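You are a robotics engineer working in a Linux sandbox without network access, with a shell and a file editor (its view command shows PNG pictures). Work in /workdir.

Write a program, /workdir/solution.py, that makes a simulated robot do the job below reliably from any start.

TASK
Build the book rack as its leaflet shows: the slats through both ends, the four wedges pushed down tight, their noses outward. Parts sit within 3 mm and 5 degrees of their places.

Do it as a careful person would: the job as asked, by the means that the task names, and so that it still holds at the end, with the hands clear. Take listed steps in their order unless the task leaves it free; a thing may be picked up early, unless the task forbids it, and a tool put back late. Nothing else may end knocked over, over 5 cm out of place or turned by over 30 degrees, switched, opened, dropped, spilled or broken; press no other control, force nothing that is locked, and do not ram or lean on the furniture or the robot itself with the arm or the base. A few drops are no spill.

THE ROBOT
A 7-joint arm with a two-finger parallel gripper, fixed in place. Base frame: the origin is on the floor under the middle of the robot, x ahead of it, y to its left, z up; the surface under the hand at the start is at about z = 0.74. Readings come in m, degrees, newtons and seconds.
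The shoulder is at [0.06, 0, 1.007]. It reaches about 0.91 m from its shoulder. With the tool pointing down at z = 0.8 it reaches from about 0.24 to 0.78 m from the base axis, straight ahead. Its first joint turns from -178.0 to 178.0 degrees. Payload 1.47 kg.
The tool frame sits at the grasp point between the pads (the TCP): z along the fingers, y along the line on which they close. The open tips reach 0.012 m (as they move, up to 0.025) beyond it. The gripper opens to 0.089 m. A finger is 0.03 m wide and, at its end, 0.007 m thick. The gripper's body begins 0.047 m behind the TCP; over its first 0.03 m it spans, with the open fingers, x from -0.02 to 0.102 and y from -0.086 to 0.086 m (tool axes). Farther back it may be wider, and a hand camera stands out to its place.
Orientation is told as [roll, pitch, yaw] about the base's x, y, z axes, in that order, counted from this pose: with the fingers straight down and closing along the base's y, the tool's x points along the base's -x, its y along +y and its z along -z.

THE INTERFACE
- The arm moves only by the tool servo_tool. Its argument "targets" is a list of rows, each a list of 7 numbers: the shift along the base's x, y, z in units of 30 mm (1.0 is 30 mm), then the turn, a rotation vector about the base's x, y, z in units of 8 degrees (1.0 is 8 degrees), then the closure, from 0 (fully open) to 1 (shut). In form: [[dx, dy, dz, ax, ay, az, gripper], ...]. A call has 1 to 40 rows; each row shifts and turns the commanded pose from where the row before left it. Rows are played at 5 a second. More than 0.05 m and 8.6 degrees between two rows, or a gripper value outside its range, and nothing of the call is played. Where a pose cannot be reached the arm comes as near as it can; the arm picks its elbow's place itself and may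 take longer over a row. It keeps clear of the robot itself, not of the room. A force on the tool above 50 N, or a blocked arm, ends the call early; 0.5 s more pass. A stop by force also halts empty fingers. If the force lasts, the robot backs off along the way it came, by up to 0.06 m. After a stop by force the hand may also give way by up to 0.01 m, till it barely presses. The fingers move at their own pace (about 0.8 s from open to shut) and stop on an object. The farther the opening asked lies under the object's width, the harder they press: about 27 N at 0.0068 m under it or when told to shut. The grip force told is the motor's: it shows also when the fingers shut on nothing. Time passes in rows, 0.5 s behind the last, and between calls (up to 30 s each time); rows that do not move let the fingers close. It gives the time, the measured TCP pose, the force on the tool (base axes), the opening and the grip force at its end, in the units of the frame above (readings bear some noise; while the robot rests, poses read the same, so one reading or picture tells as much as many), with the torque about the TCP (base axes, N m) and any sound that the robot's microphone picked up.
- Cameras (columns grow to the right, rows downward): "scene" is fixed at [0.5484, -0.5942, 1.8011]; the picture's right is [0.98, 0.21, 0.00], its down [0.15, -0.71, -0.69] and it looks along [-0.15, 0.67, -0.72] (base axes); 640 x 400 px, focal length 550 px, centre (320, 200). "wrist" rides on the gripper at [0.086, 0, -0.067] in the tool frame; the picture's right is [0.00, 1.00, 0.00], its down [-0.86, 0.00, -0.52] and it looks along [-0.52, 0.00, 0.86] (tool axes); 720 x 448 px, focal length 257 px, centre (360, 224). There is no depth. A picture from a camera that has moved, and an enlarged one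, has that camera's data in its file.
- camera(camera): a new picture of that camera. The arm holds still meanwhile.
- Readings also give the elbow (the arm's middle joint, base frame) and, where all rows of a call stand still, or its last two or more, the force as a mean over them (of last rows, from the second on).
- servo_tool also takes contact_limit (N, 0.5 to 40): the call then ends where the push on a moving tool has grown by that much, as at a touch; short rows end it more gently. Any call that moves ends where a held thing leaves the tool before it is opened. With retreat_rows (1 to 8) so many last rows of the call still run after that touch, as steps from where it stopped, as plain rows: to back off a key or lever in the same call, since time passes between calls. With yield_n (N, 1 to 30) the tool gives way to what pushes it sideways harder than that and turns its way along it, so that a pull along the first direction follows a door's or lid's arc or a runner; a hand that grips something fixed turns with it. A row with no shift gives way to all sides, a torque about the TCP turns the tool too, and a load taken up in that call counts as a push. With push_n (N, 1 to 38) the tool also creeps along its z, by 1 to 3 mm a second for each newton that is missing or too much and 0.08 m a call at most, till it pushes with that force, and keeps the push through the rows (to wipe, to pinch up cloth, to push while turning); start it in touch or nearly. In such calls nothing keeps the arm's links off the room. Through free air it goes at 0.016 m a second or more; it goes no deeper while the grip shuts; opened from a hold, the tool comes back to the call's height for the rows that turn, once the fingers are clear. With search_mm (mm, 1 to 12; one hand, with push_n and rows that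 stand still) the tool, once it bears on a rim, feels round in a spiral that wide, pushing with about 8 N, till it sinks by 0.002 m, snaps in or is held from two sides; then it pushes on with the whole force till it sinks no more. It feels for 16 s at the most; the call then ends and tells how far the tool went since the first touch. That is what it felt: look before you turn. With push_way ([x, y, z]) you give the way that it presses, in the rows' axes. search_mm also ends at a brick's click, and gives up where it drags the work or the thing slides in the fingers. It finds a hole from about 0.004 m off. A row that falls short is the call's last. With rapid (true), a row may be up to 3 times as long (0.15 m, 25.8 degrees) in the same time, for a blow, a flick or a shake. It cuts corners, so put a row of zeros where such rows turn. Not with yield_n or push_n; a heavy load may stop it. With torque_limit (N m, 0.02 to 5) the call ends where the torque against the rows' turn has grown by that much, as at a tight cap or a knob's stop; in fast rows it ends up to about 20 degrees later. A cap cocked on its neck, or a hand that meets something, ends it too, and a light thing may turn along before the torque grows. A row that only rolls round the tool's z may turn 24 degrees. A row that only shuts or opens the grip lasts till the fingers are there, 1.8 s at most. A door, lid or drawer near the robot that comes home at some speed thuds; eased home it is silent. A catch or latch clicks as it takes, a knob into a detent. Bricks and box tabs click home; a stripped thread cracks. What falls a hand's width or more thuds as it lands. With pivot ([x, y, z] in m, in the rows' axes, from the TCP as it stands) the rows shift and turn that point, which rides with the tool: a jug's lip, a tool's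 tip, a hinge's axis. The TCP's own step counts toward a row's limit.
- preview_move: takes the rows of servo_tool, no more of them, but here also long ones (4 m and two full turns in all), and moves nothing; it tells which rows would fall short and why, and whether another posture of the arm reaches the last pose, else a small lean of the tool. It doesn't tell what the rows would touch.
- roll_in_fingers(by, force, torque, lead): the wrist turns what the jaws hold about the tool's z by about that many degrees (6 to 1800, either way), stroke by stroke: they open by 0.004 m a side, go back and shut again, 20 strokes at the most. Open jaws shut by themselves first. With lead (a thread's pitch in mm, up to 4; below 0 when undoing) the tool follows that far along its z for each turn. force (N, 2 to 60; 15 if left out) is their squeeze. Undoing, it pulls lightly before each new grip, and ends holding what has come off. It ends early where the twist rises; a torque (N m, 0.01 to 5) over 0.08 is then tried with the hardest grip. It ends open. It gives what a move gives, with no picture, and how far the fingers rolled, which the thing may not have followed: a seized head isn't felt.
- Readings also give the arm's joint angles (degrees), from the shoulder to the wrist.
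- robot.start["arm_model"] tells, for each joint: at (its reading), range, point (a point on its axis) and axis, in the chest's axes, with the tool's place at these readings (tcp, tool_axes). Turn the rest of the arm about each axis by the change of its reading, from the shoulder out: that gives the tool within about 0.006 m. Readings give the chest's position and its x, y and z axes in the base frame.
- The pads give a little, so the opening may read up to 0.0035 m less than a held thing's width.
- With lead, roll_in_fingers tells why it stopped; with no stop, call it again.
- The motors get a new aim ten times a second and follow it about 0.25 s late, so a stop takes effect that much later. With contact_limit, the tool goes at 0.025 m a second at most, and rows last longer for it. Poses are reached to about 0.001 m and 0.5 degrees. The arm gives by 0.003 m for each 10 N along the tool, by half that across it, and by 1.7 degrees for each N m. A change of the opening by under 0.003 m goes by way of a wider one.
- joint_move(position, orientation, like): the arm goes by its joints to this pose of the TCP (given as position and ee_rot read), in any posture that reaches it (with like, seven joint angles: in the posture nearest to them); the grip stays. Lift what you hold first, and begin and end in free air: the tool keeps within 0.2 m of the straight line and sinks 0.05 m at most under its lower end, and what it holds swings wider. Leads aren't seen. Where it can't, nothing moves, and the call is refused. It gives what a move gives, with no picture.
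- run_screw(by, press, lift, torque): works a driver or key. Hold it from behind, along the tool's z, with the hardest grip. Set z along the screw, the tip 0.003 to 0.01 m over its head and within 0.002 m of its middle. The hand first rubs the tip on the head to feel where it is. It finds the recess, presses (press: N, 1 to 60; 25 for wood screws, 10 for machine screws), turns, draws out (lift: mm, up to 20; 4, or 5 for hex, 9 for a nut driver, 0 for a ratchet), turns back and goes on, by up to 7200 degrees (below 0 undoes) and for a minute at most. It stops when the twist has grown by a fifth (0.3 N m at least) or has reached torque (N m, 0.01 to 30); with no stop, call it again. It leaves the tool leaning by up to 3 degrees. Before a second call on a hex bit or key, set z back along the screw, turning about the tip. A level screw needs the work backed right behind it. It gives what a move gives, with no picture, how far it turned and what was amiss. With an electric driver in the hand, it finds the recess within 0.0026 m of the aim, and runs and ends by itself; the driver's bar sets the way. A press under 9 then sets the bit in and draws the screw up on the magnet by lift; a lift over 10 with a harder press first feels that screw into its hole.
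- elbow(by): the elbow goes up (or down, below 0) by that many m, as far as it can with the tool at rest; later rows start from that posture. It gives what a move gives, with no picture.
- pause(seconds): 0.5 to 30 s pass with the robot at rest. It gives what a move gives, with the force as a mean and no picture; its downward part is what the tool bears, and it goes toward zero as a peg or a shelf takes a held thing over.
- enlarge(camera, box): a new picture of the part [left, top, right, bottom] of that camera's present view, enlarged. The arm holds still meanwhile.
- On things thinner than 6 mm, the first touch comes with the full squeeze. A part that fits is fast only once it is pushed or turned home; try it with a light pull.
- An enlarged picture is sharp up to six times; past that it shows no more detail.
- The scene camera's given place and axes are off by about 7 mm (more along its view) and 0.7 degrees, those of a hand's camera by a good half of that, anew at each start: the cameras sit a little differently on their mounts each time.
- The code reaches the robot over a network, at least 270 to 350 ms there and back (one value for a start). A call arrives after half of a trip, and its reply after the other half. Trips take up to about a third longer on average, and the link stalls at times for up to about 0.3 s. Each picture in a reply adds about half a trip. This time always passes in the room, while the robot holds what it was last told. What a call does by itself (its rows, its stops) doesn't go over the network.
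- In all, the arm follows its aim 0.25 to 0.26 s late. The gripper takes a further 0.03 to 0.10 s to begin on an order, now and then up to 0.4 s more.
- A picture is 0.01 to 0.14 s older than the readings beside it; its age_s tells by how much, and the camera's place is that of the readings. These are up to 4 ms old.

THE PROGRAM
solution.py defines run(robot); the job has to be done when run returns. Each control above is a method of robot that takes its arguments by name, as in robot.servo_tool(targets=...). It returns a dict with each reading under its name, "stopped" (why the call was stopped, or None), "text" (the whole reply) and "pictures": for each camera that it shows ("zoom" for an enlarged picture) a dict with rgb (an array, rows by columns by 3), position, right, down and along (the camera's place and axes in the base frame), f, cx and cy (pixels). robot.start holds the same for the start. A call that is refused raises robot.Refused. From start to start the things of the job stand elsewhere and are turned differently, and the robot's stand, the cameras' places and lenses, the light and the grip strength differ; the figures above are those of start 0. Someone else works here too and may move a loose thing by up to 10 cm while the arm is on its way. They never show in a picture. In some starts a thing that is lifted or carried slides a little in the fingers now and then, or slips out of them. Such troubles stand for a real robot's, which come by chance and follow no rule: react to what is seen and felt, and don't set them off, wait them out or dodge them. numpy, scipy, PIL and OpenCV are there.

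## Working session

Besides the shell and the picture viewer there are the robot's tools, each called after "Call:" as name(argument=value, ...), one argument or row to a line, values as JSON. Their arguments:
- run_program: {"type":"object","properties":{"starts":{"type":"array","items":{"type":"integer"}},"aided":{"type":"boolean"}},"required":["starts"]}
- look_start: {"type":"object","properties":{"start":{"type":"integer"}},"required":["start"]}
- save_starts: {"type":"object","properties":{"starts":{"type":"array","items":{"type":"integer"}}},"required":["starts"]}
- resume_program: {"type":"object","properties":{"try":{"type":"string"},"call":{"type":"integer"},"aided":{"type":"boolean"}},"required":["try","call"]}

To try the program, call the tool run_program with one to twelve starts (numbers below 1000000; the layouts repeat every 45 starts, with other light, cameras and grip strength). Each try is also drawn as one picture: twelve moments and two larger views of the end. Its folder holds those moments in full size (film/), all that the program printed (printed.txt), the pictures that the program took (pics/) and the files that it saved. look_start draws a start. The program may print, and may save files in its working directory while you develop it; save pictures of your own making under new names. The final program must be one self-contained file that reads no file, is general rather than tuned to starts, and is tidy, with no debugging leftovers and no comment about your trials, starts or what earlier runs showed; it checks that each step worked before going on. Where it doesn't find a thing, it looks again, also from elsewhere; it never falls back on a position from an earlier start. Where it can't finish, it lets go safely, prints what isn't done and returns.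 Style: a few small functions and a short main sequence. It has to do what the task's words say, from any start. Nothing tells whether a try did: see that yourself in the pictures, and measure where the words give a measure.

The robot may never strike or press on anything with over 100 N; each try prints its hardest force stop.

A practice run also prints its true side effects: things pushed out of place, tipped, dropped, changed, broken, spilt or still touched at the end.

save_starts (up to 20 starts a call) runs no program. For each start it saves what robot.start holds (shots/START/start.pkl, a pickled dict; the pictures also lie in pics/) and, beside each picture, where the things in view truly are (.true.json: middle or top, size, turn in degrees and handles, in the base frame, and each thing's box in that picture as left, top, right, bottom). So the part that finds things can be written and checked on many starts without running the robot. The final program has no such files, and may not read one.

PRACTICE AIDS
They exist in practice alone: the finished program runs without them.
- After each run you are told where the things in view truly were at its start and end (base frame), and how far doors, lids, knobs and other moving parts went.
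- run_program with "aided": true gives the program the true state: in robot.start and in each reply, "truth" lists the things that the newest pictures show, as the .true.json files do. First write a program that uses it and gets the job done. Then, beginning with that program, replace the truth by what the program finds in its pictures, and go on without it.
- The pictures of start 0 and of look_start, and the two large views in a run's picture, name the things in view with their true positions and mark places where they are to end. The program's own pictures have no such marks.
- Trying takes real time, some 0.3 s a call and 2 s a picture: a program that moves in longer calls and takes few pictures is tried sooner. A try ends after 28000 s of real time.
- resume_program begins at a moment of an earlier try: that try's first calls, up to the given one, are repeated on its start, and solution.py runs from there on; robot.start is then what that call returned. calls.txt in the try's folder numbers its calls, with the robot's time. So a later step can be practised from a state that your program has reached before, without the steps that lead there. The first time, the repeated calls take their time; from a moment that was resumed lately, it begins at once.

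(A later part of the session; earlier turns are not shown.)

```bash
cd /workdir/dev; cat p7_job.py
```

```text
# ---------------------------------------------------------------- the job

ATTEMPTS = 5
SPAN = 2 * (END_HALF + SHOULDER)    # from one end's middle to the other's
TIGHT = 0.0338                      # how far a tight wedge stands out above its tenon
TENON = SLAT.corners[SLAT.corners[:, 0] > 0.06]
VIEWPOINTS = [(-0.3, 0.44, 22), (-0.15, 0.58, 35), (0.15, 0.58, 35), (0.3, 0.44, 22), (0, 0.44, 22)]
FLAT_SLAT = [shift(z=height) for height in (0.007, 0.017, 0.027)]
PROPPED_SLAT = [shift(z=0.043), pose((0, 0, 0.03), pitch=-9), pose((0, 0, 0.03), pitch=9)]
FALLEN_WEDGE = [pose((0.027, -side * 0.0085, 0.0059), pitch=90) @ pose(yaw=side * 90) for side in (-1, 1)] + [
    pose((0.027, 0, 0), pitch=-90, yaw=180), pose((0.025, 0, 0.0263), pitch=75)]


def seat(end, side):
    """The pose of a slat that is home in that end, with its x through the mortise."""
    return end @ shift(END_HALF + SHOULDER, side * MORTISE_Y, MORTISE_Z) @ pose(yaw=180)


def turned_in(slat, out, angle):
    """A slat that is so far from home, turned about the place where it goes through the end."""
    pivot = shift(SHOULDER + out)
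    return slat @ pivot @ pose(yaw=angle) @ inv(pivot)


def wedge_in(end, side, top=TIGHT, out=0.0):
    """The pose of a wedge whose top is so far above that tenon and whose back is so far from the end."""
    return seat(end, side) @ shift(SHOULDER + 2 * END_HALF + out, 0, SLAT_HALF + top)


def over_hole(end, side, slat):
    """The pose of a wedge whose tip is just above the middle of what shows of the slat's hole."""
    wall = place(inv(wedge_in(end, side, 0)) @ slat, (HOLE_OUTER, 0, SLAT_HALF))
    if wall[0] < 0.009:
        raise Trouble("the tenon is not far enough through")
    return wedge_in(end, side, 0) @ shift(max((wall[0] - 0.0107) / 2, 0.3 * MM), wall[1], wall[2] + WEDGE_LENGTH + 0.004)


def bare_tenon(view, slat):
    """How much of a slat's tenon still shows between its shoulder and the end; 0 where that can't be seen."""
    xs = np.arange(0.07, 0.124, 0.25 * MM)
    points = place(slat, [[(x, y * MM, SLAT_HALF) for x in xs] for y in (-12, -10, -8, 8, 10, 12)])
    colour = log_colour(view.sample(cv2.GaussianBlur(np.float32(view.rgb), (0, 0), 1), points).mean(0))
    darkening = (colour[:-6] - colour[6:]) @ (1.5, 0, -0.5) * view.shows(points[0])[6:]
    return xs[3 + darkening.argmax()] - SHOULDER if darkening.max() > 0.5 else 0.0


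class Job(Hand):
    """What is known of the parts, and the leaflet's steps. A step may be taken again after a trouble."""

    def __init__(self, robot):
        super().__init__(robot)
        self.site = self.holder = None
        self.ends = []          # the first end comes first once there is a site
        self.slats, self.wedges = [], []    # those that wait
        self.holes = {y: pose((-0.0073, y, 0.035), pitch=-0.7) for y in HOLDER_HOLES}    # how a wedge stands in each
        self.fitted = {}        # by (shape, end, side): the pose in the first end's frame
        self.parts = {}         # the same in the base frame

    @property
    def rack(self):
        return self.ends[0]

    def note(self, key, frame):
        self.fitted[key], self.parts[key] = inv(self.rack) @ frame, frame

    def count(self, shape):
        return sum(key[0] is shape for key in self.fitted)

    # ---- finding the parts

    def look_around(self, attempt):
        """Survey the table, from other places at each attempt, and find every part."""
        arm, views = self.arm, []
        arm.set_opening(0.04)
        arm.rise(max(1.09 - arm.aim[2, 3], 0), 0.2)
        stray = arc((0, 0), 0.03 * (attempt > 0), [100 * attempt])[0]
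        for u, v, pitch in VIEWPOINTS:
            goal = tool_pose(place(pose(yaw=-45), (u + stray[0], v + stray[1], 1.09)), -135, pitch)
            if not views:
                arm.swing(goal)
            arm.move(goal, 0.23, rest=2)
            views.append(arm.wide_view())
        arm.lens.tint = table_tint(views[-1].rgb)
        self.survey = Survey(views)
        self.find_ends()
        try:
            self.find_wedges()
            self.find_slats(FLAT_SLAT + PROPPED_SLAT * (attempt > 0))
        except Trouble:
            if arm.lens.calibrated:
                raise

    def find_ends(self):
        ends = [self.survey.find(END, [shift(z=0.004)], [4, 4, 4, 3, 3, 4], self.ends) for _ in range(2)]
        if self.ends:
            ends = min((ends, ends[::-1]), key=lambda pair: np.sqrt(norm(np.subtract(pair, self.ends)[:, :3, 3], axis=1)).sum())
            ends[0][:] = facing_like(ends[0], self.rack)
            ends[1][:] = facing_like(ends[1], self.rack @ pose(yaw=180))
        self.ends = ends
        self.parts = {key: self.survey.add(key[0], self.rack @ local) for key, local in self.fitted.items()}

    def find_wedges(self):
        survey = self.survey
        holder = survey.find(HOLDER, [shift(z=0.0397)], [3, 6, 1, 0.3, 0.3, 3])
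        holder[:] = min(both_ways(holder), key=lambda frame: survey.bare[cells(place(frame, WEDGE_BOARD.cloud))].mean())
        survey.add(WEDGE_BOARD, holder.copy())
        self.holder, wedges = holder, [levelled(holder) @ local for local in self.holes.values()]
        self.wedges = [survey.add(WEDGE, wedge) for wedge in wedges if survey.likeness(WEDGE_HEAD, wedge) > 0.4]

    def find_slats(self, rests):
        self.slats = [self.survey.find(SLAT, rests, [6, 4, 4, 1, 3, 3]) for _ in range(2 - self.count(SLAT))]
        with contextlib.suppress(Trouble):
            self.survey.add(RAILS, self.survey.find(SLAT_BOARD, [shift()], [5, 5, 1, 0.3, 0.3, 3]))

    def find_fallen_wedge(self):
        rests = [shift(z=TABLE + ground) @ rest for ground in (0, 0.009) for rest in FALLEN_WEDGE]
        for guess in self.survey.guesses(WEDGE, rests, 360):
            centre, views = place(guess, WEDGE.middle), []
            for turn in (-50, 50):
                self.inspect(centre, 0.23, turn, 75, 15)
                views.append(self.arm.close_view(centre + block(0.045, 0.045, -0.01, 0.01)))
            bed = pose((*centre[:2], TABLE + relief(self.survey.things)[cells(centre)]), yaw=yaw_of(guess @ pose(pitch=-90)))
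            fit = best_fit((Fit(WEDGE, way @ rest, views, [3, 3, 3, 7, 7, 7], way, self.survey.things)
                            for way in both_ways(bed) for rest in FALLEN_WEDGE), least=0.4, enough=1)
            if fit:
                return self.survey.add(WEDGE, fit.pose)
        raise Trouble("a wedge is not to be seen")

    def calibrate(self):
        """Learn how the wrist camera sits by looking at an end from five sides."""
        end, views = min(self.ends, key=lambda end: norm(end[:2, 3] - 0.35)), []
        for turn, down, pitch, distance in ((-110, 55, -10, 0.33), (-110, 80, 20, 0.23), (0, 60, 0, 0.3),
                                            (110, 85, 25, 0.23), (110, 50, -15, 0.33)):
            self.inspect(place(end, (0, 0, 0.06)), distance, turn, down, pitch)
            views.append(self.arm.close_view(place(end, END.corners * 1.15)))
        blockers = self.others(end)
        for spreads, turn, needed in (((5, 8, 11), 2, 3), ((1, 3, 6), 0.5, 4), ((0.5,), 0.3, 4)):
            fits = [best_fit((Fit(END, end, [view], [spread] * 3 + [turn] * 3, blockers=blockers) for spread in spreads),
                             least=0.4, enough=0.5) for view in views]
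            fits = [fit for fit in fits if fit]
            if len(fits) < needed:
                self.arm.lens.error = np.eye(4)
                raise Trouble("an end is not where it was")
            end = calibrate(self.arm.lens, fits)
        self.arm.lens.calibrated = True

    # ---- the first end

    def clear_site(self, site, *keep):
        """Put aside the loose parts that are in the way."""
        for shape, frames, grip in ((END, self.ends, END_GRIP), (SLAT, self.slats, SLAT_GRIP)):
            for k, frame in enumerate(frames):
                if in_the_way(shape, frame, site) and not any(frame is kept for kept in keep):
                    goal = choose_parking(self.survey, shape, frame, shift(z=-shape.corners[:, 2].min()), grip.tool(), site)
                    self.pick(shape, frame, grip, both_ways(goal))
                    frames[k] = self.put(goal)

    def stand_first_end(self):
        if self.site is not None and (np.abs(untwist(inv(self.site) @ self.rack)) < [0.006] * 3 + [2, 2, 3]).all():
            return
        self.site = choose_site(self.survey, self.ends, self.slats)
        self.ends.sort(key=lambda end: gap_to(END, end)[cells(place(self.site, ROOM))].min())
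        self.clear_site(self.site, self.rack)
        self.pick(END, self.rack, END_GRIP, both_ways(self.site))
        self.ends[0] = self.put(self.site)
        self.arm.rise(0.02, rest=2)
        self.sight(END, self.rack, [2, 2, 1, 1, 1, 2])

    # ---- the slats

    def started_slat(self, side):
        """The slat, if any, whose tip is in that mortise already."""
        home = seat(self.rack, side)
        for slat in self.slats:
            slat[:] = facing_like(slat, home)
            tip = place(inv(home) @ slat, (SLAT_TIP, 0, 0))
            if SHOULDER < tip[0] < SLAT_TIP + 0.01 and norm(tip[1:]) < 0.015:
                return slat
        return None

    def fit_slat(self, side):
        slat = self.started_slat(side)
        if slat is None:
            if not self.fitted:
                self.stand_first_end()
            self.clear_site(self.rack, self.rack)
            out = self.bring_slat(side)
        else:
            out = -(inv(seat(self.rack, side)) @ slat)[0, 3]
            self.pick(SLAT, slat, STARTED_SLAT_GRIP)
        self.origin = None
        start = turned_in(seat(self.rack, side) @ shift(-out), out, 0.7 * side)
        self.arm.go(start @ inv(self.held), (2, 0.4, 0.4), place(self.held, (SLAT_TIP - 0.01, 0, 0)))
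        self.push_slat(side, out)
        slat = self.release(0.1)
        self.rack[:2] = levelled(slat @ inv(seat(np.eye(4), side)))[:2]
        self.travel(tool_pose(place(self.rack, (0.03, 0, 0.2)), yaw_of(self.rack) + 180, 10))
        self.sight(END, self.rack, [3, 3, 0.2, 0.1, 0.5, 2])
        self.sight(SLAT, slat, [2, 1, 2, 0.5, 2, 1])
        miss = place(inv(seat(self.rack, side)) @ slat, (SHOULDER, 0, 0)) - (SHOULDER, 0, 0)
        if (np.abs(miss) > (0.0025, 0.005, 0.005)).any():
            raise Trouble("the slat is not home")
        self.note((SLAT, 0, side), slat)

    def bring_slat(self, side):
        """Fetch a slat and hold it before a mortise; returns how far it has to go."""
        goals = [seat(self.rack, side) @ shift(-0.08)]
        self.pick(SLAT, min(self.slats, key=lambda slat: self.choose_grip(slat, SLAT_GRIP, goals)), SLAT_GRIP, goals)
        self.carry(seat(self.rack, side) @ shift(-0.085, -0.03 * side, 0.06) @ pose(pitch=-8))
        self.sight(END, self.rack, [3, 3, 0.2, 0.1, 0.1, 2])
        before = seat(self.rack, side) @ shift(-0.075)
        self.arm.move(shift(z=0.035) @ before @ inv(self.held), 0.1)
        self.arm.move(before @ inv(self.held), 0.1, rest=2)
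        self.sight_load()
        return 0.06

    def push_slat(self, side, out):
        """Push the lightly held slat home by stages. A slat that jams turns the end, and comes free by turning along."""
        arm = self.arm
        for _ in range(5):
            step = out + 0.003 if out < 0.02 else max(out - 0.028, 0.013)
            arm.move(arm.aim @ self.held @ shift(step) @ inv(self.held), 0.03, rest=1)
            self.sight_load()
            expected = out - step
            out = max(bare_tenon(arm.close_view(place(self.carried, TENON)), self.carried), expected)
            if out < 0.004:
                return
            if out > expected + 0.006:
                arm.move(turned_in(arm.aim @ self.held, out, 2 * side) @ inv(self.held), 0.03)

    # ---- the wedges

    def fit_wedge(self, which, side):
        wedge = self.seen_wedge(which, side)
        if wedge is None:
            if len(self.wedges) + self.count(WEDGE) < 4:
                self.retrieve_wedge()
            wedge = self.insert_wedge(which, side)
        self.note((WEDGE, which, side), wedge)
        self.press(wedge, wedge_in(self.ends[which], side))

    def seen_wedge(self, which, side):
        """Look at a tenon from above; returns the pose of its wedge, or None where it has none."""
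        end, key = self.ends[which], (WEDGE, which, side)
        if self.fitted.pop(key, None) is not None:
            self.survey.remove(self.parts.pop(key))
        self.arm.set_opening(0.04)
        self.travel(wedge_in(end, side, 0.095) @ WEDGE_GRIP.tool())
        self.sight(END, end, [2, 2, 0.2, 0.1, 0.3, 1])
        view = self.arm.close_view(place(wedge_in(end, side, TIGHT + 0.01), WEDGE.corners))
        fit = best_fit((Fit(WEDGE_HEAD, wedge_in(end, side, top), [view], [1, 1, 3, 1, 2, 1])
                        for top in (TIGHT, TIGHT + 0.01, TIGHT + 0.02)), least=0.42, enough=0.5)
        return self.survey.add(WEDGE, fit.pose) if fit else None

    def retrieve_wedge(self):
        """Pick a fallen wedge up with the hand leaning, and stand it in the holder."""
        wedge = self.find_fallen_wedge()
        grip = fallen_grip(wedge, 45)
        if self.choose_grip(wedge, grip, [])[0] > 100:
            rest = shift(z=MM) @ inv(grip.base)
            goal = choose_parking(self.survey, WEDGE, wedge, rest, grip.tool(pitch=45), self.rack)
            upright = min((fallen_grip(wedge, 0, yaw) for yaw in (0, 180)), key=lambda way: self.choose_grip(wedge, way, [goal]))
            self.pick(WEDGE, wedge, upright, [goal])
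            wedge = self.put(goal)
        self.inspect(self.holder[:3, 3], 0.25, 0, 70, 10)
        self.sight(HOLDER, self.holder, [1, 2, 0.5, 0.2, 0.2, 1])
        cost, stands = self.tightness(0.04, []), []
        for y, yaw in itertools.product(HOLDER_HOLES, (0, 90, 180, 270)):
            stand = levelled(self.holder) @ pose((0, y, 0.035), yaw=yaw) @ shift(-0.0058)
            if all(norm((stand - other)[:3, 3]) > 0.03 for other in self.wedges):
                stands.append((cost(stand @ shift(z=0.011) @ grip.tool(pitch=45)), y, yaw, stand))
        _, y, yaw, stand = min(stands)
        self.pick(WEDGE, wedge, grip)
        stand = self.stow(stand)
        self.holes[y] = pose((0, y, 0.043 if yaw % 180 else 0.035), yaw=yaw) @ shift(-0.0068)
        stand[:] = levelled(self.holder) @ self.holes[y]
        self.wedges.append(stand)

    def insert_wedge(self, which, side):
        arm, end, slat = self.arm, self.ends[which], self.parts[SLAT, 0, -side if which else side]
        goals = [wedge_in(end, side)]
        wedge = min(self.wedges, key=lambda wedge: self.choose_grip(wedge, WEDGE_GRIP, goals)[0] + radius(wedge[:3, 3]))
        self.pick(WEDGE, wedge, WEDGE_GRIP, goals)
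        self.carry(wedge_in(end, side, WEDGE_LENGTH + 0.04, 0.03))
        self.sight(END, end, [2, 2, 0.2, 0.1, 0.3, 1])
        slat[:] = seat(end, side)
        self.sight(SLAT, slat, [1.5, 0.5, 0.3, 0.3, 1, 0.5], arm.close_view(place(slat, TENON)), slat @ shift(0.1))
        arm.move(over_hole(end, side, slat) @ inv(self.held), 0.06, rest=2)
        gripped = self.held
        for outwards in np.array([0, 0, 1]) * MM:
            self.held = gripped
            view = arm.close_view(place(self.carried, np.r_[WEDGE.corners, WEDGE.corners - (0, 0, 0.015)]))
            self.sight_load(view)
            with contextlib.suppress(Trouble):
                self.sight(SLAT, slat, [1, 1, 0.3, 0.3, 1, 0.5], view, slat @ shift(0.1))
            if self.feed(over_hole(end, side, slat) @ shift(outwards)):
                self.origin = None
                way = (inv(end) @ (wedge_in(end, side, WEDGE_LENGTH - 0.024, 0.4 * MM) - self.carried))[:3, 3]
                arm.move(pose(end[:3, :3] @ (way * (1, 0, 1))) @ arm.aim, 0.02, contact_limit=4)
                self.wedges = [other for other in self.wedges if other is not wedge]
                return self.release(0.04)
        raise Trouble("the wedge does not go into its hole")

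    def press(self, wedge, home):
        """Push a wedge down with the shut fingertips until it is home and bears."""
        arm, tool = self.arm, home @ tool_pose((NOSE_GRIP, (inv(home) @ wedge)[1, 3], 0.0241), 180)
        arm.set_opening(0)
        arm.move(shift(z=max((wedge - home)[2, 3], 0) + 0.003) @ tool, 0.06)
        for force in (1, 1, 1.3, 1.6, 2, 2.5, 3, 5, 8):
            arm.play([arm.aim] * 14, push_n=force)
            proud = (arm.tool - tool)[2, 3]
            if proud < -0.004 or (proud < 0.001 and arm.reading["mean force"][2] > 0.5):
                break
        arm.rise(0.05)
        if abs(proud) > 0.003:
            raise Trouble("the wedge does not sit as it should")

    def tighten(self):
        for which, side in itertools.product((0, 1), (-1, 1)):
            self.fit_wedge(which, side)

    # ---- the second end

    def fit_second_end(self):
        arm, home = self.arm, self.rack @ shift(SPAN) @ pose(yaw=180)
        started = (np.abs(untwist(inv(home @ shift(-0.025)) @ self.ends[1])) < [0.03, 0.008, 0.008, 5, 5, 8]).all()
        stations = [home @ pose((-0.11, 0, 0.016), pitch=lean) for lean in (0, -6, 6)]
        self.pick(END, self.ends[1], END_GRIP, [] if started else [way for pair in map(both_ways, stations) for way in pair])
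        self.turn_for(home)
        if not started:
            home = self.bring_second_end(home, min(stations, key=lambda station: strain(station @ inv(self.held))))
        self.ends[1], self.load = self.survey.add(END, self.carried), None
        arm.set_opening(0.022)
        self.sight(END, self.ends[1], [1.5, 2, 0.3, 0.3, 0.3, 1], arm.wide_view())
        off = (inv(home) @ self.ends[1])[:3, 3]
        if abs(off[1]) > 0.003 and not started:
            raise Trouble("the second end is not in line with the slats")
        arm.rise(MM)
        arm.move(pose((0.006 - off[0]) * home[:3, 0]) @ arm.aim, 0.03)
        self.ends[1][:] = home @ shift(0.003)
        arm.set_opening(0.04)
        arm.rise(0.08)
        self.inspect(place(self.rack, (SPAN / 2, 0, 0.06)), 0.3, wrap(2 * (yaw_of(self.rack) + 90 - bearing(home[:3, 3]))) / 2, 75, 15)
        view = arm.wide_view()
        for end in self.ends:
            self.sight(END, end, [3, 2, 0.3, 0.3, 1, 2], view)
        if norm(place(inv(self.rack), self.ends[1][:3, 3]) - (SPAN, 0, 0)) > 0.004:
            raise Trouble("the second end is not home")

    def bring_second_end(self, home, station):
        """Stand the held end before the tenons; returns its home, corrected by where they point."""
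        self.carry(station)
        view, slats = self.arm.wide_view(), [self.parts[SLAT, 0, side] for side in (-1, 1)]
        for slat in slats:
            slat[:] = facing_like(slat, home)
            self.sight(SLAT, slat, [2, 2, 1, 0.3, 1, 1], view)
        home = home @ shift(*np.mean([place(inv(home) @ slat, (-SHOULDER - END_HALF, 0, 0))[:2] for slat in slats], axis=0))
        self.origin = None
        self.arm.move(station @ inv(self.held), 0.1)
        self.arm.move(home @ shift(-0.061, 0, 0.014) @ inv(self.held), 0.06)
        self.lower(home @ shift(-0.061))
        return home


def run(robot):
    job = Job(robot)
    steps = [("finding the parts", job.calibrate), ("the first end", job.stand_first_end),
             ("the first slat", job.fit_slat, -1), ("the second slat", job.fit_slat, 1),
             ("the first wedge", job.fit_wedge, 0, -1), ("the second wedge", job.fit_wedge, 0, 1),
             ("the second end", job.fit_second_end),
             ("the third wedge", job.fit_wedge, 1, -1), ("the fourth wedge", job.fit_wedge, 1, 1),
             ("tightening the wedges", job.tighten)]
    for done, (name, step, *details) in enumerate(steps):
        for attempt in range(ATTEMPTS):
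            try:
                job.look_around(attempt)
                step(*details)
                break
            except Trouble as trouble:
                print(f"{name}: {trouble}")
                job.let_go(trouble)
        else:
            print("Not done:", ", ".join(step[0] for step in steps[done:]))
            return
    job.arm.rise(0.1)
    print("The rack is built.")
```

```bash
cd /workdir/runs; ls 036_start9 | head -80; cat 036_start9/log.txt | cut -c1-230 | tail -70
```

```text
calls.txt
film
film.png
fit001.jpg
fit002.jpg
fit003.jpg
fit004.jpg
fit005.jpg
fit006.jpg
fit007.jpg
fit008.jpg
fit009.jpg
fit010.jpg
fit011.jpg
fit012.jpg
fit013.jpg
fit014.jpg
fit015.jpg
fit016.jpg
fit017.jpg
fit018.jpg
fit019.jpg
fit020.jpg
fit021.jpg
fit022.jpg
fit023.jpg
fit024.jpg
fit025.jpg
fit026.jpg
fit027.jpg
fit028.jpg
fit029.jpg
fit030.jpg
fit031.jpg
fit032.jpg
fit033.jpg
fit034.jpg
fit035.jpg
fit036.jpg
fit037.jpg
fit038.jpg
fit039.jpg
fit040.jpg
fit041.jpg
fit042.jpg
fit043.jpg
fit044.jpg
fit045.jpg
fit046.jpg
fit047.jpg
fit048.jpg
fit049.jpg
fit050.jpg
fit051.jpg
fit052.jpg
fit053.jpg
fit054.jpg
fit055.jpg
fit056.jpg
fit057.jpg
fit058.jpg
fit059.jpg
fit060.jpg
fit061.jpg
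fit062.jpg
fit063.jpg
fit064.jpg
fit065.jpg
fit066.jpg
fit067.jpg
fit068.jpg
fit069.jpg
fit070.jpg
fit071.jpg
fit072.jpg
fit073.jpg
fit074.jpg
fit075.jpg
fit076.jpg
fit077.jpg
   route z 1090..1090..918 goal [ 545.6 392.8 884.4 -229.6 0. -0. ] turn -95 bend 0
   fit 204 an end 0.74 off [ 0.2 -0.3 0.1 0. -0. -0.1] pose [500. 396.1 740.4 0. 0. 130.3]
   fit 205 a wedge 0.27 off [ 0.2 -0.5 -0.5 0.1 -0. -0. ] pose [530.7 410.2 824.7 0.1 -0. -49.7]
   fit 206 a wedge 0.21 off [-0.6 -0.7 3. 0.1 -0. -0.2] pose [530. 410.7 838.2 0.1 -0. -49.9]
   fit 207 a wedge 0.19 off [-0. -0.4 0.2 -0.1 0. -0.1] pose [530.6 410.4 845.5 -0.1 -0. -49.8]
 > retrieve_wedge c339
  > find_fallen_wedge c339
   route z 918..921..921 goal [ 793.6 153.1 884.9 -218.5 15.  0. ] turn 11 bend 160
   route z 921..921..921 goal [ 795.2 145.3 884.9 -118.5 15.  0. ] turn 100 bend 165
   fit 208 a wedge 0.11 off [ 0.8 -1.3 0.9 2.2 0.5 3.1] pose [ 950.7 152. 747.2 -87.8 3.1 -174.4]
   fit 209 a wedge 0.08 off [-0.5 -1. 1.7 2.4 -3.3 -1. ] pose [934.2 149.4 744.9 92.4 1. 2.7]
   fit 210 a wedge 0.09 off [ 0.5 0.1 0.5 -1.3 0.4 -0.1] pose [942.9 151.5 740.5 12.3 -89.6 82.4]
   fit 211 a wedge 0.10 off [ 1.2 -1. 0.5 1.1 1.9 -0. ] pose [941.8 153.2 765.3 1.1 76.9 -84. ]
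   fit 212 a wedge 0.10 off [-3.7 1.1 2.8 -2. -3.2 -1.9] pose [924.9 207.3 744.8 -92.1 -1.9 9.2]
   fit 213 a wedge 0.08 off [ 1.9 -0.5 -0.8 -0.4 -0.2 -1. ] pose [ 943.9 205.7 745.4 89.6 1. -174.2]
   fit 214 a wedge 0.09 off [-0. -1.3 0.5 -0.8 1.6 1.5] pose [935.9 206.2 740. -43.2 -87.8 -41.6]
   fit 215 a wedge 0.09 off [-4.1 -2.9 -5.3 4.4 -6.4 1.3] pose [941. 197.9 768.9 7.3 68.5 99. ]
   route z 921..921..921 goal [ 794.9 143.6 888.7 -219.3 15.  0. ] turn -101 bend 165
   route z 921..921..921 goal [ 796.4 135.5 888.7 -119.3 15.  0. ] turn 100 bend 165
   fit 216 a wedge 0.08 off [-0.3 0.2 -2.5 1.3 -4.2 2.2] pose [948.4 172.8 745.7 -88.6 2.2 -85.7]
   fit 217 a wedge 0.14 off [-2.6 -0.1 1.8 -2.2 0.6 -0.2] pose [952.7 152.9 745.8 87.8 0.2 90.6]
   fit 218 a wedge 0.10 off [ 0.7 3.3 -1.3 0.8 1.8 -0.7] pose [949.6 160.7 740.7 22. -88. 158.7]
   fit 219 a wedge 0.10 off [-0.7 -2.7 -2.4 -4.7 -0.9 4.4] pose [946.4 161.2 766.4 10.7 73.7 16.1]
   fit 220 a wedge 0.08 off [-2.1 -1.4 -2.2 1.6 -7.9 0.9] pose [899.1 153.4 747.3 -88.4 0.8 97.9]
   fit 221 a wedge 0.12 off [-3.8 -0.7 3.5 0.6 -6.6 0.7] pose [893.5 176.3 745.2 90.6 -0.6 -96.6]
   fit 222 a wedge 0.09 off [-1.2 -0.8 0.7 4.1 -0.4 0.3] pose [ 896.2 163.1 738.8 -138.2 -89.5 142.2]
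   fit 223 a wedge 0.09 off [ 1.1 2.1 0.3 -5. 0.8 1.2] pose [ 898.4 161.9 765.3 -0.2 75.8 -175.1]
   route z 921..921..921 goal [ 794.6 148.2 884.9 -218.9 15.  0. ] turn -100 bend 165
   route z 921..921..921 goal [ 796.2 140.2 884.9 -118.9 15.  0. ] turn 100 bend 165
   fit 224 a wedge 0.08 off [ 1.5 -1.7 -5.3 4.8 3.9 -0.3] pose [ 953.6 162. 747.6 -85.2 -0.1 -136. ]
   fit 225 a wedge 0.08 off [-6.5 -2.2 -2.9 0.1 -5.3 2.2] pose [940.7 144.1 743.7 90.2 -2.2 42.7]
   fit 226 a wedge 0.07 off [-0.5 2.7 -2.2 -4.3 0.7 3.6] pose [ 949.4 152.7 739.5 -81.3 -86.4 -145. ]
   fit 227 a wedge 0.07 off [ 0.9 -2.6 -0.7 2.8 0.7 0.4] pose [949.3 152.9 765.2 4.6 75.7 -40.1]
   fit 228 a wedge 0.08 off [ 0.4 -1. -1.6 -0.4 -3.1 1. ] pose [908.5 182.2 746.9 -90.4 1. 51.1]
   fit 229 a wedge 0.10 off [ 5.2 -2. -1.6 2.5 6.1 -1.5] pose [ 916.1 190.8 743.9 92.6 1.4 -125.9]
   fit 230 a wedge 0.10 off [-1. 2.3 0.7 -2. -2.8 0.3] pose [ 913.8 191.5 739. -175.1 -87.2 131.1]
   fit 231 a wedge 0.08 off [ 0.6 1.7 -0.2 -2.3 1.5 -0.4] pose [913.1 186.8 765.6 -4.2 76.5 136.1]
   route z 921..921..921 goal [ 795.9 138.3 888.7 -219.7 15.  0. ] turn -101 bend 165
   route z 921..921..921 goal [ 797.4 130.1 888.7 -119.7 15.  0. ] turn 100 bend 165
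   fit 232 a wedge 0.08 off [ 3. 0.2 1.1 -0.4 1.9 1.2] pose [ 940.6 141.4 745.7 -90.4 1.2 -133.9]
   fit 233 a wedge 0.08 off [ 0.9 0.5 1.5 -0.2 1.7 -0.8] pose [932.1 131.3 746.4 89.8 0.8 49.7]
   fit 234 a wedge 0.08 off [-0.5 1.3 1.5 0. -0.8 0.1] pose [ 936.3 136. 739.5 -175.8 -89.2 -46.2]
   fit 235 a wedge 0.07 off [ 0.1 -1.6 -0.4 1.6 -0. 0.8] pose [933.2 138.4 766.1 4.7 74.9 -38.8]
   fit 236 a wedge 0.07 off [-0.6 -0.8 -2.4 1. -0.7 -0.4] pose [891.6 165.7 746.7 -89. -0.4 48.7]
   fit 237 a wedge 0.08 off [ 6.4 0.7 -0.2 -1.4 3.9 -4.6] pose [ 897.4 175.6 746.6 88.7 4.6 -128.2]
   fit 238 a wedge 0.09 off [-1. 1.6 -0.9 -2.3 -2.3 -0.2] pose [897.6 174.7 739. 173.1 -87.7 142.7]
   fit 239 a wedge 0.06 off [ 1.6 -1. 3.2 2. 0.1 -0.3] pose [895.4 175.8 765.6 0.9 75.1 136.9]
   route z 921..921..921 goal [ 267.3 719.5 888.7 -156.4 15.  0. ] turn -37 bend 226
   route z 921..921..921 goal [275.1 717.2 888.7 -56.4 15. 0. ] turn 100 bend 184
   fit 240 a wedge 0.14 off [ 2.1 -0.9 -2.3 0.8 -1.2 -0.1] pose [317.3 867.7 746.8 -89.2 -0.1 -34.8]
   fit 241 a wedge 0.13 off [ 1.2 2.3 -5.4 -1.3 -0.7 -3.6] pose [326.5 857.2 748.2 88.6 3.6 143.3]
   fit 242 a wedge 0.19 off [ 2.3 -4.1 -2.3 10.7 4.2 10.4] pose [319.2 866.4 742.3 -62.7 -78.8 -52.6]
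   fit 243 a wedge 0.19 off [ 0.4 0.1 0.4 -8.5 0.4 5.6] pose [322.8 864.7 766. 12.3 74.8 75.5]
   fit 244 a wedge 0.16 off [-10.5 3. -3.4 -4.9 -18.4 -0.6] pose [309.5 813.7 742.9 -94.9 0.2 162.4]
   fit 245 a wedge 0.22 off [ 9.4 -4.8 1.3 6.6 10.8 -0.3] pose [292.1 820.5 741.1 96.6 -0.3 -25.2]
   fit 246 a wedge 0.25 off [ 0.1 7.8 -0.8 -10.5 -1.9 -0.6] pose [ 286.3 827.4 740.1 157.7 -88.1 -114.2]
   fit 247 a wedge 0.24 off [ 0. -7.3 0. 10. 1.6 -3.3] pose [ 287.4 828. 766.3 -3.1 76.5 -139.4]
   route z 921..921..921 goal [ 794.2 142.5 893.9 -219.3 15.  0. ] turn -163 bend 184
   route z 921..921..921 goal [ 795.7 134.5 893.9 -119.3 15.  0. ] turn 100 bend 165
   fit 248 a wedge 0.13 off [-2.7 -0.4 3.9 -1.7 4.2 3.5] pose [931.8 131. 746.3 -91.8 3.4 169.7]
   fit 249 a wedge 0.09 off [ -5.7 -0.6 -2.2 4.9 -14.7 -4.5] pose [907.1 139.8 745.3 94.3 5.1 -20.5]
   fit 250 a wedge 0.10 off [-0.7 0.9 0.7 -6.8 -3.8 -4.1] pose [920.1 135.5 739.3 129.4 -84.5 -52.2]
   fit 251 a wedge 0.10 off [ 4.3 -3.4 1.3 9.3 6.6 -6.6] pose [ 917.6 136.1 762.5 -27.7 80.1 -133.8]
   fit 252 a wedge 0.10 off [-1.3 1.6 -0.7 -1.8 -1.6 -2.1] pose [916.9 190.1 744.3 -91.8 -2.1 -4.4]
   fit 253 a wedge 0.09 off [-0.9 0.4 0.2 -0.7 -4.7 0. ] pose [936.1 189.1 746.3 89.3 -0.1 169.3]
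   fit 254 a wedge 0.10 off [-0.6 4.1 1.6 -6.1 -3. 1.2] pose [ 930.9 191. 739.4 -161.7 -86.8 59.6]
   fit 255 a wedge 0.09 off [-1.4 -2.7 -1. 4.9 -2.1 0.8] pose [929.1 186.2 767.4 7.3 72.8 86.5]
PRINT the first wedge: a wedge is not to be seen
> let_go a wedge is not to be seen c363
PRINT Not done: the first wedge, the second wedge, the second end, the third wedge, the fourth wedge, tightening the wedges
```

```bash
cat /tmp/sh.py; echo ------; cat /tmp/sv.py; echo ------; cat /tmp/t5.py; echo; cat /workdir/dev/sub.py; cat /workdir/dev/viz.py; nproc
```

```text
import sys,cv2
sys.path.insert(0,'/workdir/dev'); import viz
cols=int(sys.argv[1]); w=int(sys.argv[2]); ims=[]
for a in sys.argv[3:]:
    d,ns=a.split(':')
    for n in ns.split(','): ims.append(cv2.imread('/workdir/runs/%s/%s'%(d,'fit%03d.jpg'%int(n) if n.isdigit() else n)))
viz.sheet(ims,cols,w,int(w*448/720))
------
import sys,pickle,cv2,numpy as np
sys.path.insert(0,'/workdir/dev'); import core,viz
from core import *
def load(run,n):
    calls,vs,err=pickle.load(open(f'/workdir/runs/{run}/survey{n}.pkl','rb'))
    lens=Lens(); lens.error=err; views=[]
    for rgb,told,f,c,tool in vs:
        v=View.__new__(View); v.lens,v.tool,v.blockers,v.told,v.rgb,v.f,v.centre=lens,tool,[(hand_solid(.04,camera=False),tool)],told,rgb,f,c; views.append(v)
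    lens.tint=table_tint(views[-1].rgb); return views
if __name__=='__main__':
    viz.sheet([v.rgb[...,::-1] for v in load(sys.argv[1],sys.argv[2])],2,720,448)
------
import sys; sys.path.insert(0,'/tmp')
from sv import *
import time
class A:
    def __init__(s): s.lens=Lens(); s.aim=s.tool=tool_pose((.4,.3,1.09),-135); s.reading={'width':.04}
    def __getattr__(s,k): return lambda *a,**kw: print('  arm',k,[np.round(x[:3,3],3) if getattr(x,'shape',0)==(4,4) else x for x in a if getattr(x,'ndim',0)!=2 or x.shape==(4,4)],kw)
def job(run,n):
    j=Job.__new__(Job); j.arm=A(); j.load=None; j.site=None; j.ends=[]; j.fitted={}; j.holes={y: pose((-0.0073, y, 0.035), pitch=-0.7) for y in HOLDER_HOLES}
    j.survey=Survey(load(run,n)); j.find_ends(); j.find_wedges(); return j
if __name__=='__main__':
    print(len(HELD_WEDGE.points),len(WEDGE.points))
    j=job('033_start7',36); j.find_slats(FLAT_SLAT)
    for s in j.slats: print(s[:3,3],j.choose_grip(s,SLAT_GRIP,[]))
    t=time.time(); j.drag(j.slats[0]); print(j.slats[0][:3,3],j.choose_grip(j.slats[0],SLAT_GRIP,[]),time.time()-t)

def sub(fn,a,b,n=1):
    fn='/workdir/dev/'+fn
    s=open(fn).read(); assert s.count(a)==n,(fn,a,s.count(a)); open(fn,'w').write(s.replace(a,b))
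def between(fn,a,b,new):
    fn='/workdir/dev/'+fn
    s=open(fn).read(); i=s.index(a); j=s.index(b,i); open(fn,'w').write(s[:i]+new+s[j:])
import numpy as np,cv2
def overlay(fit,k=0,zoom=1,crop=False,label=''):
    if not fit.lines: return np.zeros((100,100,3),'u1')
    l=fit.lines[k]; im=cv2.resize(np.ascontiguousarray(l.view.rgb[...,::-1]),None,fx=zoom,fy=zoom,interpolation=cv2.INTER_CUBIC)
    px=(l.view.project(l.points@fit.pose[:3,:3].T+fit.pose[:3,3])+0.5)*zoom-0.5
    for p,v in zip(px,fit.edges[k][1]):
        cv2.circle(im,tuple((p*16).round().astype(int).tolist()),18,(0,255,0) if v>0.3 else (0,0,255),-1,cv2.LINE_AA,4)
    if crop:
        a=np.maximum(px.min(0)-30,0).astype(int); b=(px.max(0)+30).astype(int); im=im[a[1]:b[1],a[0]:b[0]].copy()
    cv2.putText(im,'%s %.2f'%(label,fit.score),(3,14),0,0.5,(0,255,255),1)
    return im
def sheet(ims,cols,w,h,out='/tmp/m.png'):
    M=np.zeros((h*((len(ims)+cols-1)//cols),w*cols,3),'u1')
    for k,im in enumerate(ims):
        s=min(w/im.shape[1],h/im.shape[0]); im=cv2.resize(im,(min(w,int(im.shape[1]*s)),min(h,int(im.shape[0]*s))),interpolation=cv2.INTER_AREA)
        M[k//cols*h:k//cols*h+im.shape[0],k%cols*w:k%cols*w+im.shape[1]]=im
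    cv2.imwrite(out,M)
2
```

```bash
cd /workdir/runs; ls 036_start9/*.pkl; grep -n "PRINT\|left the tool\|> \|survey" 036_start9/log.txt | cut -c1-200 | sed -n 1,80p
```

```text
036_start9/state0.pkl
036_start9/state121.pkl
036_start9/state164.pkl
036_start9/state192.pkl
036_start9/state23.pkl
036_start9/state235.pkl
036_start9/state279.pkl
036_start9/state322.pkl
036_start9/state52.pkl
036_start9/survey13.pkl
036_start9/survey134.pkl
036_start9/survey177.pkl
036_start9/survey205.pkl
036_start9/survey248.pkl
036_start9/survey292.pkl
036_start9/survey335.pkl
036_start9/survey36.pkl
036_start9/survey65.pkl
1:> look_around 0 c0
3:   survey end 0.41 end 0.49 end 0.41 end 0.24 end 0.19 end 0.23 end 0.27 end 0.25 holder 0.32 holder 0.22 holder 0.22 holder 0.17 holder 0.15 holder 0.21 | t24
5:> calibrate c13
27:> look_around 0 c23
28:   survey end 0.63 end 0.61 holder 0.56 slat 0.74 slat 0.73 board 0.64 | t81
30:> stand_first_end c36
31: > pick an end [ 415.5 378.9 740.6 -0.2 -0.1 -147.8] c36
35: > put [492. 408. 740. 0. 0. 132.] c43
36:  > carry [492. 408. 740. 0. 0. 132.] c43
43:> look_around 0 c52
44:   survey end 0.67 end 0.62 holder 0.57 slat 0.71 slat 0.71 board 0.62 | t140
46:> fit_slat -1 c65
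47: > stand_first_end c65
48:  > pick an end [488.3 403. 740.4 -0.1 0. 132. ] c65
52:  > put [492. 408. 740. 0. 0. 132.] c73
53:   > carry [492. 408. 740. 0. 0. 132.] c73
58: > pick a slat [ 93.1 682.5 767.7 1.3 -0.1 -133.5] c83
62: > carry [422.2 579.4 845.2 -0.2 -8. -47.9] c90
67: > push_slat -1 0.06 c102
79:> look_around 0 c121
80:   survey end 0.59 end 0.63 holder 0.56 slat 0.74 board 0.66 | t254
82:> fit_slat 1 c134
83: > pick a slat [ 153.7 624.5 767.5 0.7 -0. -133.6] c134
87: > carry [339.3 496.1 845.8 0. -8. -51.6] c141
92: > push_slat 1 0.06 c149
102:> look_around 0 c164
103:   survey end 0.56 end 0.63 holder 0.56 board 0.65 | t331
105:> fit_wedge 0 -1 c177
111: > insert_wedge 0 -1 c181
112:  > pick a wedge [533.2 116.6 814. -0. -0.7 -46. ] c181
116:  > carry [550.5 387.5 895.7 0. 0. -49.7] c188
118:   c190 t362 servo 17 {} at [563.3 357.5 885.2] [-0.3, 0.0, 130.7] F [0.7, -0.4, 0.2]  w 0.0 stopped in row 15: the held thing left the tool 
119:PRINT the first wedge: it slipped out of the fingers
120:> let_go it slipped out of the fingers c190
121:> look_around 1 c192
122:   survey end 0.58 end 0.65 holder 0.60 board 0.67 | t389
124:> fit_wedge 0 -1 c205
130: > retrieve_wedge c209
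131:  > find_fallen_wedge c209
192:PRINT the first wedge: a wedge is not to be seen
193:> let_go a wedge is not to be seen c233
194:> look_around 2 c235
195:   survey end 0.56 end 0.63 holder 0.59 board 0.64 | t519
197:> fit_wedge 0 -1 c248
203: > retrieve_wedge c252
204:  > find_fallen_wedge c252
265:PRINT the first wedge: a wedge is not to be seen
266:> let_go a wedge is not to be seen c277
267:> look_around 3 c279
268:   survey end 0.57 end 0.60 holder 0.58 board 0.66 | t652
270:> fit_wedge 0 -1 c292
276: > retrieve_wedge c296
277:  > find_fallen_wedge c296
338:PRINT the first wedge: a wedge is not to be seen
339:> let_go a wedge is not to be seen c320
340:> look_around 4 c322
341:   survey end 0.58 end 0.63 holder 0.61 board 0.68 | t785
343:> fit_wedge 0 -1 c335
349: > retrieve_wedge c339
350:  > find_fallen_wedge c339
411:PRINT the first wedge: a wedge is not to be seen
412:> let_go a wedge is not to be seen c363
413:PRINT Not done: the first wedge, the second wedge, the second end, the third wedge, the fourth wedge, tightening the wedges
```

```bash
cd /workdir/runs; for d in 036_start*; do echo "== $d"; grep -h "PRINT" $d/log.txt; done; du -sh /workdir/runs; df -h /workdir | tail -1
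```

```text
== 036_start0
PRINT The rack is built.
== 036_start14
PRINT the fourth wedge: it slipped out of the fingers
PRINT The rack is built.
== 036_start15
PRINT the second slat: it slipped out of the fingers
PRINT the second slat: an end is not where it was
PRINT the second slat: the hand cannot get at a slat
PRINT the second slat: the hand cannot get at a slat
PRINT the second slat: the hand cannot get at a slat
PRINT Not done: the second slat, the first wedge, the second wedge, the second end, the third wedge, the fourth wedge, tightening the wedges
== 036_start16
PRINT The rack is built.
== 036_start17
PRINT The rack is built.
== 036_start18
PRINT The rack is built.
== 036_start19
PRINT The rack is built.
== 036_start2
PRINT The rack is built.
== 036_start5
PRINT the first slat: it slipped out of the fingers
PRINT The rack is built.
== 036_start7
PRINT the second slat: the slat is not home
PRINT The rack is built.
== 036_start8
PRINT The rack is built.
== 036_start9
PRINT the first wedge: it slipped out of the fingers
PRINT the first wedge: a wedge is not to be seen
PRINT the first wedge: a wedge is not to be seen
PRINT the first wedge: a wedge is not to be seen
PRINT the first wedge: a wedge is not to be seen
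PRINT Not done: the first wedge, the second wedge, the second end, the third wedge, the fourth wedge, tightening the wedges
2.9G	/workdir/runs
/dev/vda        252G  4.4G   77G   6% /
```

```bash
cd /workdir/runs; rm -f /tmp/m.png; python3 /tmp/sv.py 036_start9 205; grep -n "PRINT\|left the tool\|> \|survey" 036_start14/log.txt | cut -c1-200 | sed -n '/slipped/,$p' | head -40
```

```text
213:PRINT the fourth wedge: it slipped out of the fingers
214:> let_go it slipped out of the fingers c365
215:> look_around 1 c367
216:   survey end 0.57 end 0.57 holder 0.69 board 0.65 | t734
218:> fit_wedge 1 1 c380
224: > retrieve_wedge c384
225:  > find_fallen_wedge c384
238:  > pick a wedge [559.5 249.3 748.4 88.5 0.2 41.6] c390
242:  > stow [561. 41.6 815.2 0. 0. -49. ] c397
243:   > carry [561. 41.6 848.2 0. 0. -49. ] c397
246:   > feed [561. 41.6 848.2 0. 0. -49. ] c401
253: > insert_wedge 1 1 c410
254:  > pick a wedge [560.4 42.4 815.2 0. 0. -49. ] c410
258:  > carry [505.9 336.5 896.3 0. 0.2 -47.1] c418
265:  > feed [486.7 357.2 860.3 0. 0.2 -47.2] c425
270: > press [484.8 357.5 832.7 -0.3 0.3 -47.2] [485.1 358.6 826.1 0. 0.2 -47.2] c433
273:> look_around 0 c438
274:   survey end 0.56 end 0.56 holder 0.71 board 0.65 | t875
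276:> tighten c451
277: > fit_wedge 0 -1 c451
281:  > press [352.8 503. 825.7 0.1 -0.3 132.7] [352.8 503.1 826.2 -0.1 0. 132.8] c455
283: > fit_wedge 0 1 c459
287:  > press [400.9 547.5 825.7 0. -0.4 132.7] [401.1 548. 826.4 -0.1 0. 132.8] c464
289: > fit_wedge 1 -1 c468
293:  > press [533.7 402.5 826.9 0.2 -0.1 -47.2] [533.8 402.9 826.1 0. 0.3 -47.3] c473
295: > fit_wedge 1 1 c477
299:  > press [485.5 358.2 827.2 -0.1 -0.1 -47.4] [485. 358. 826. 0.1 0.2 -47.2] c482
302:PRINT The rack is built.
```

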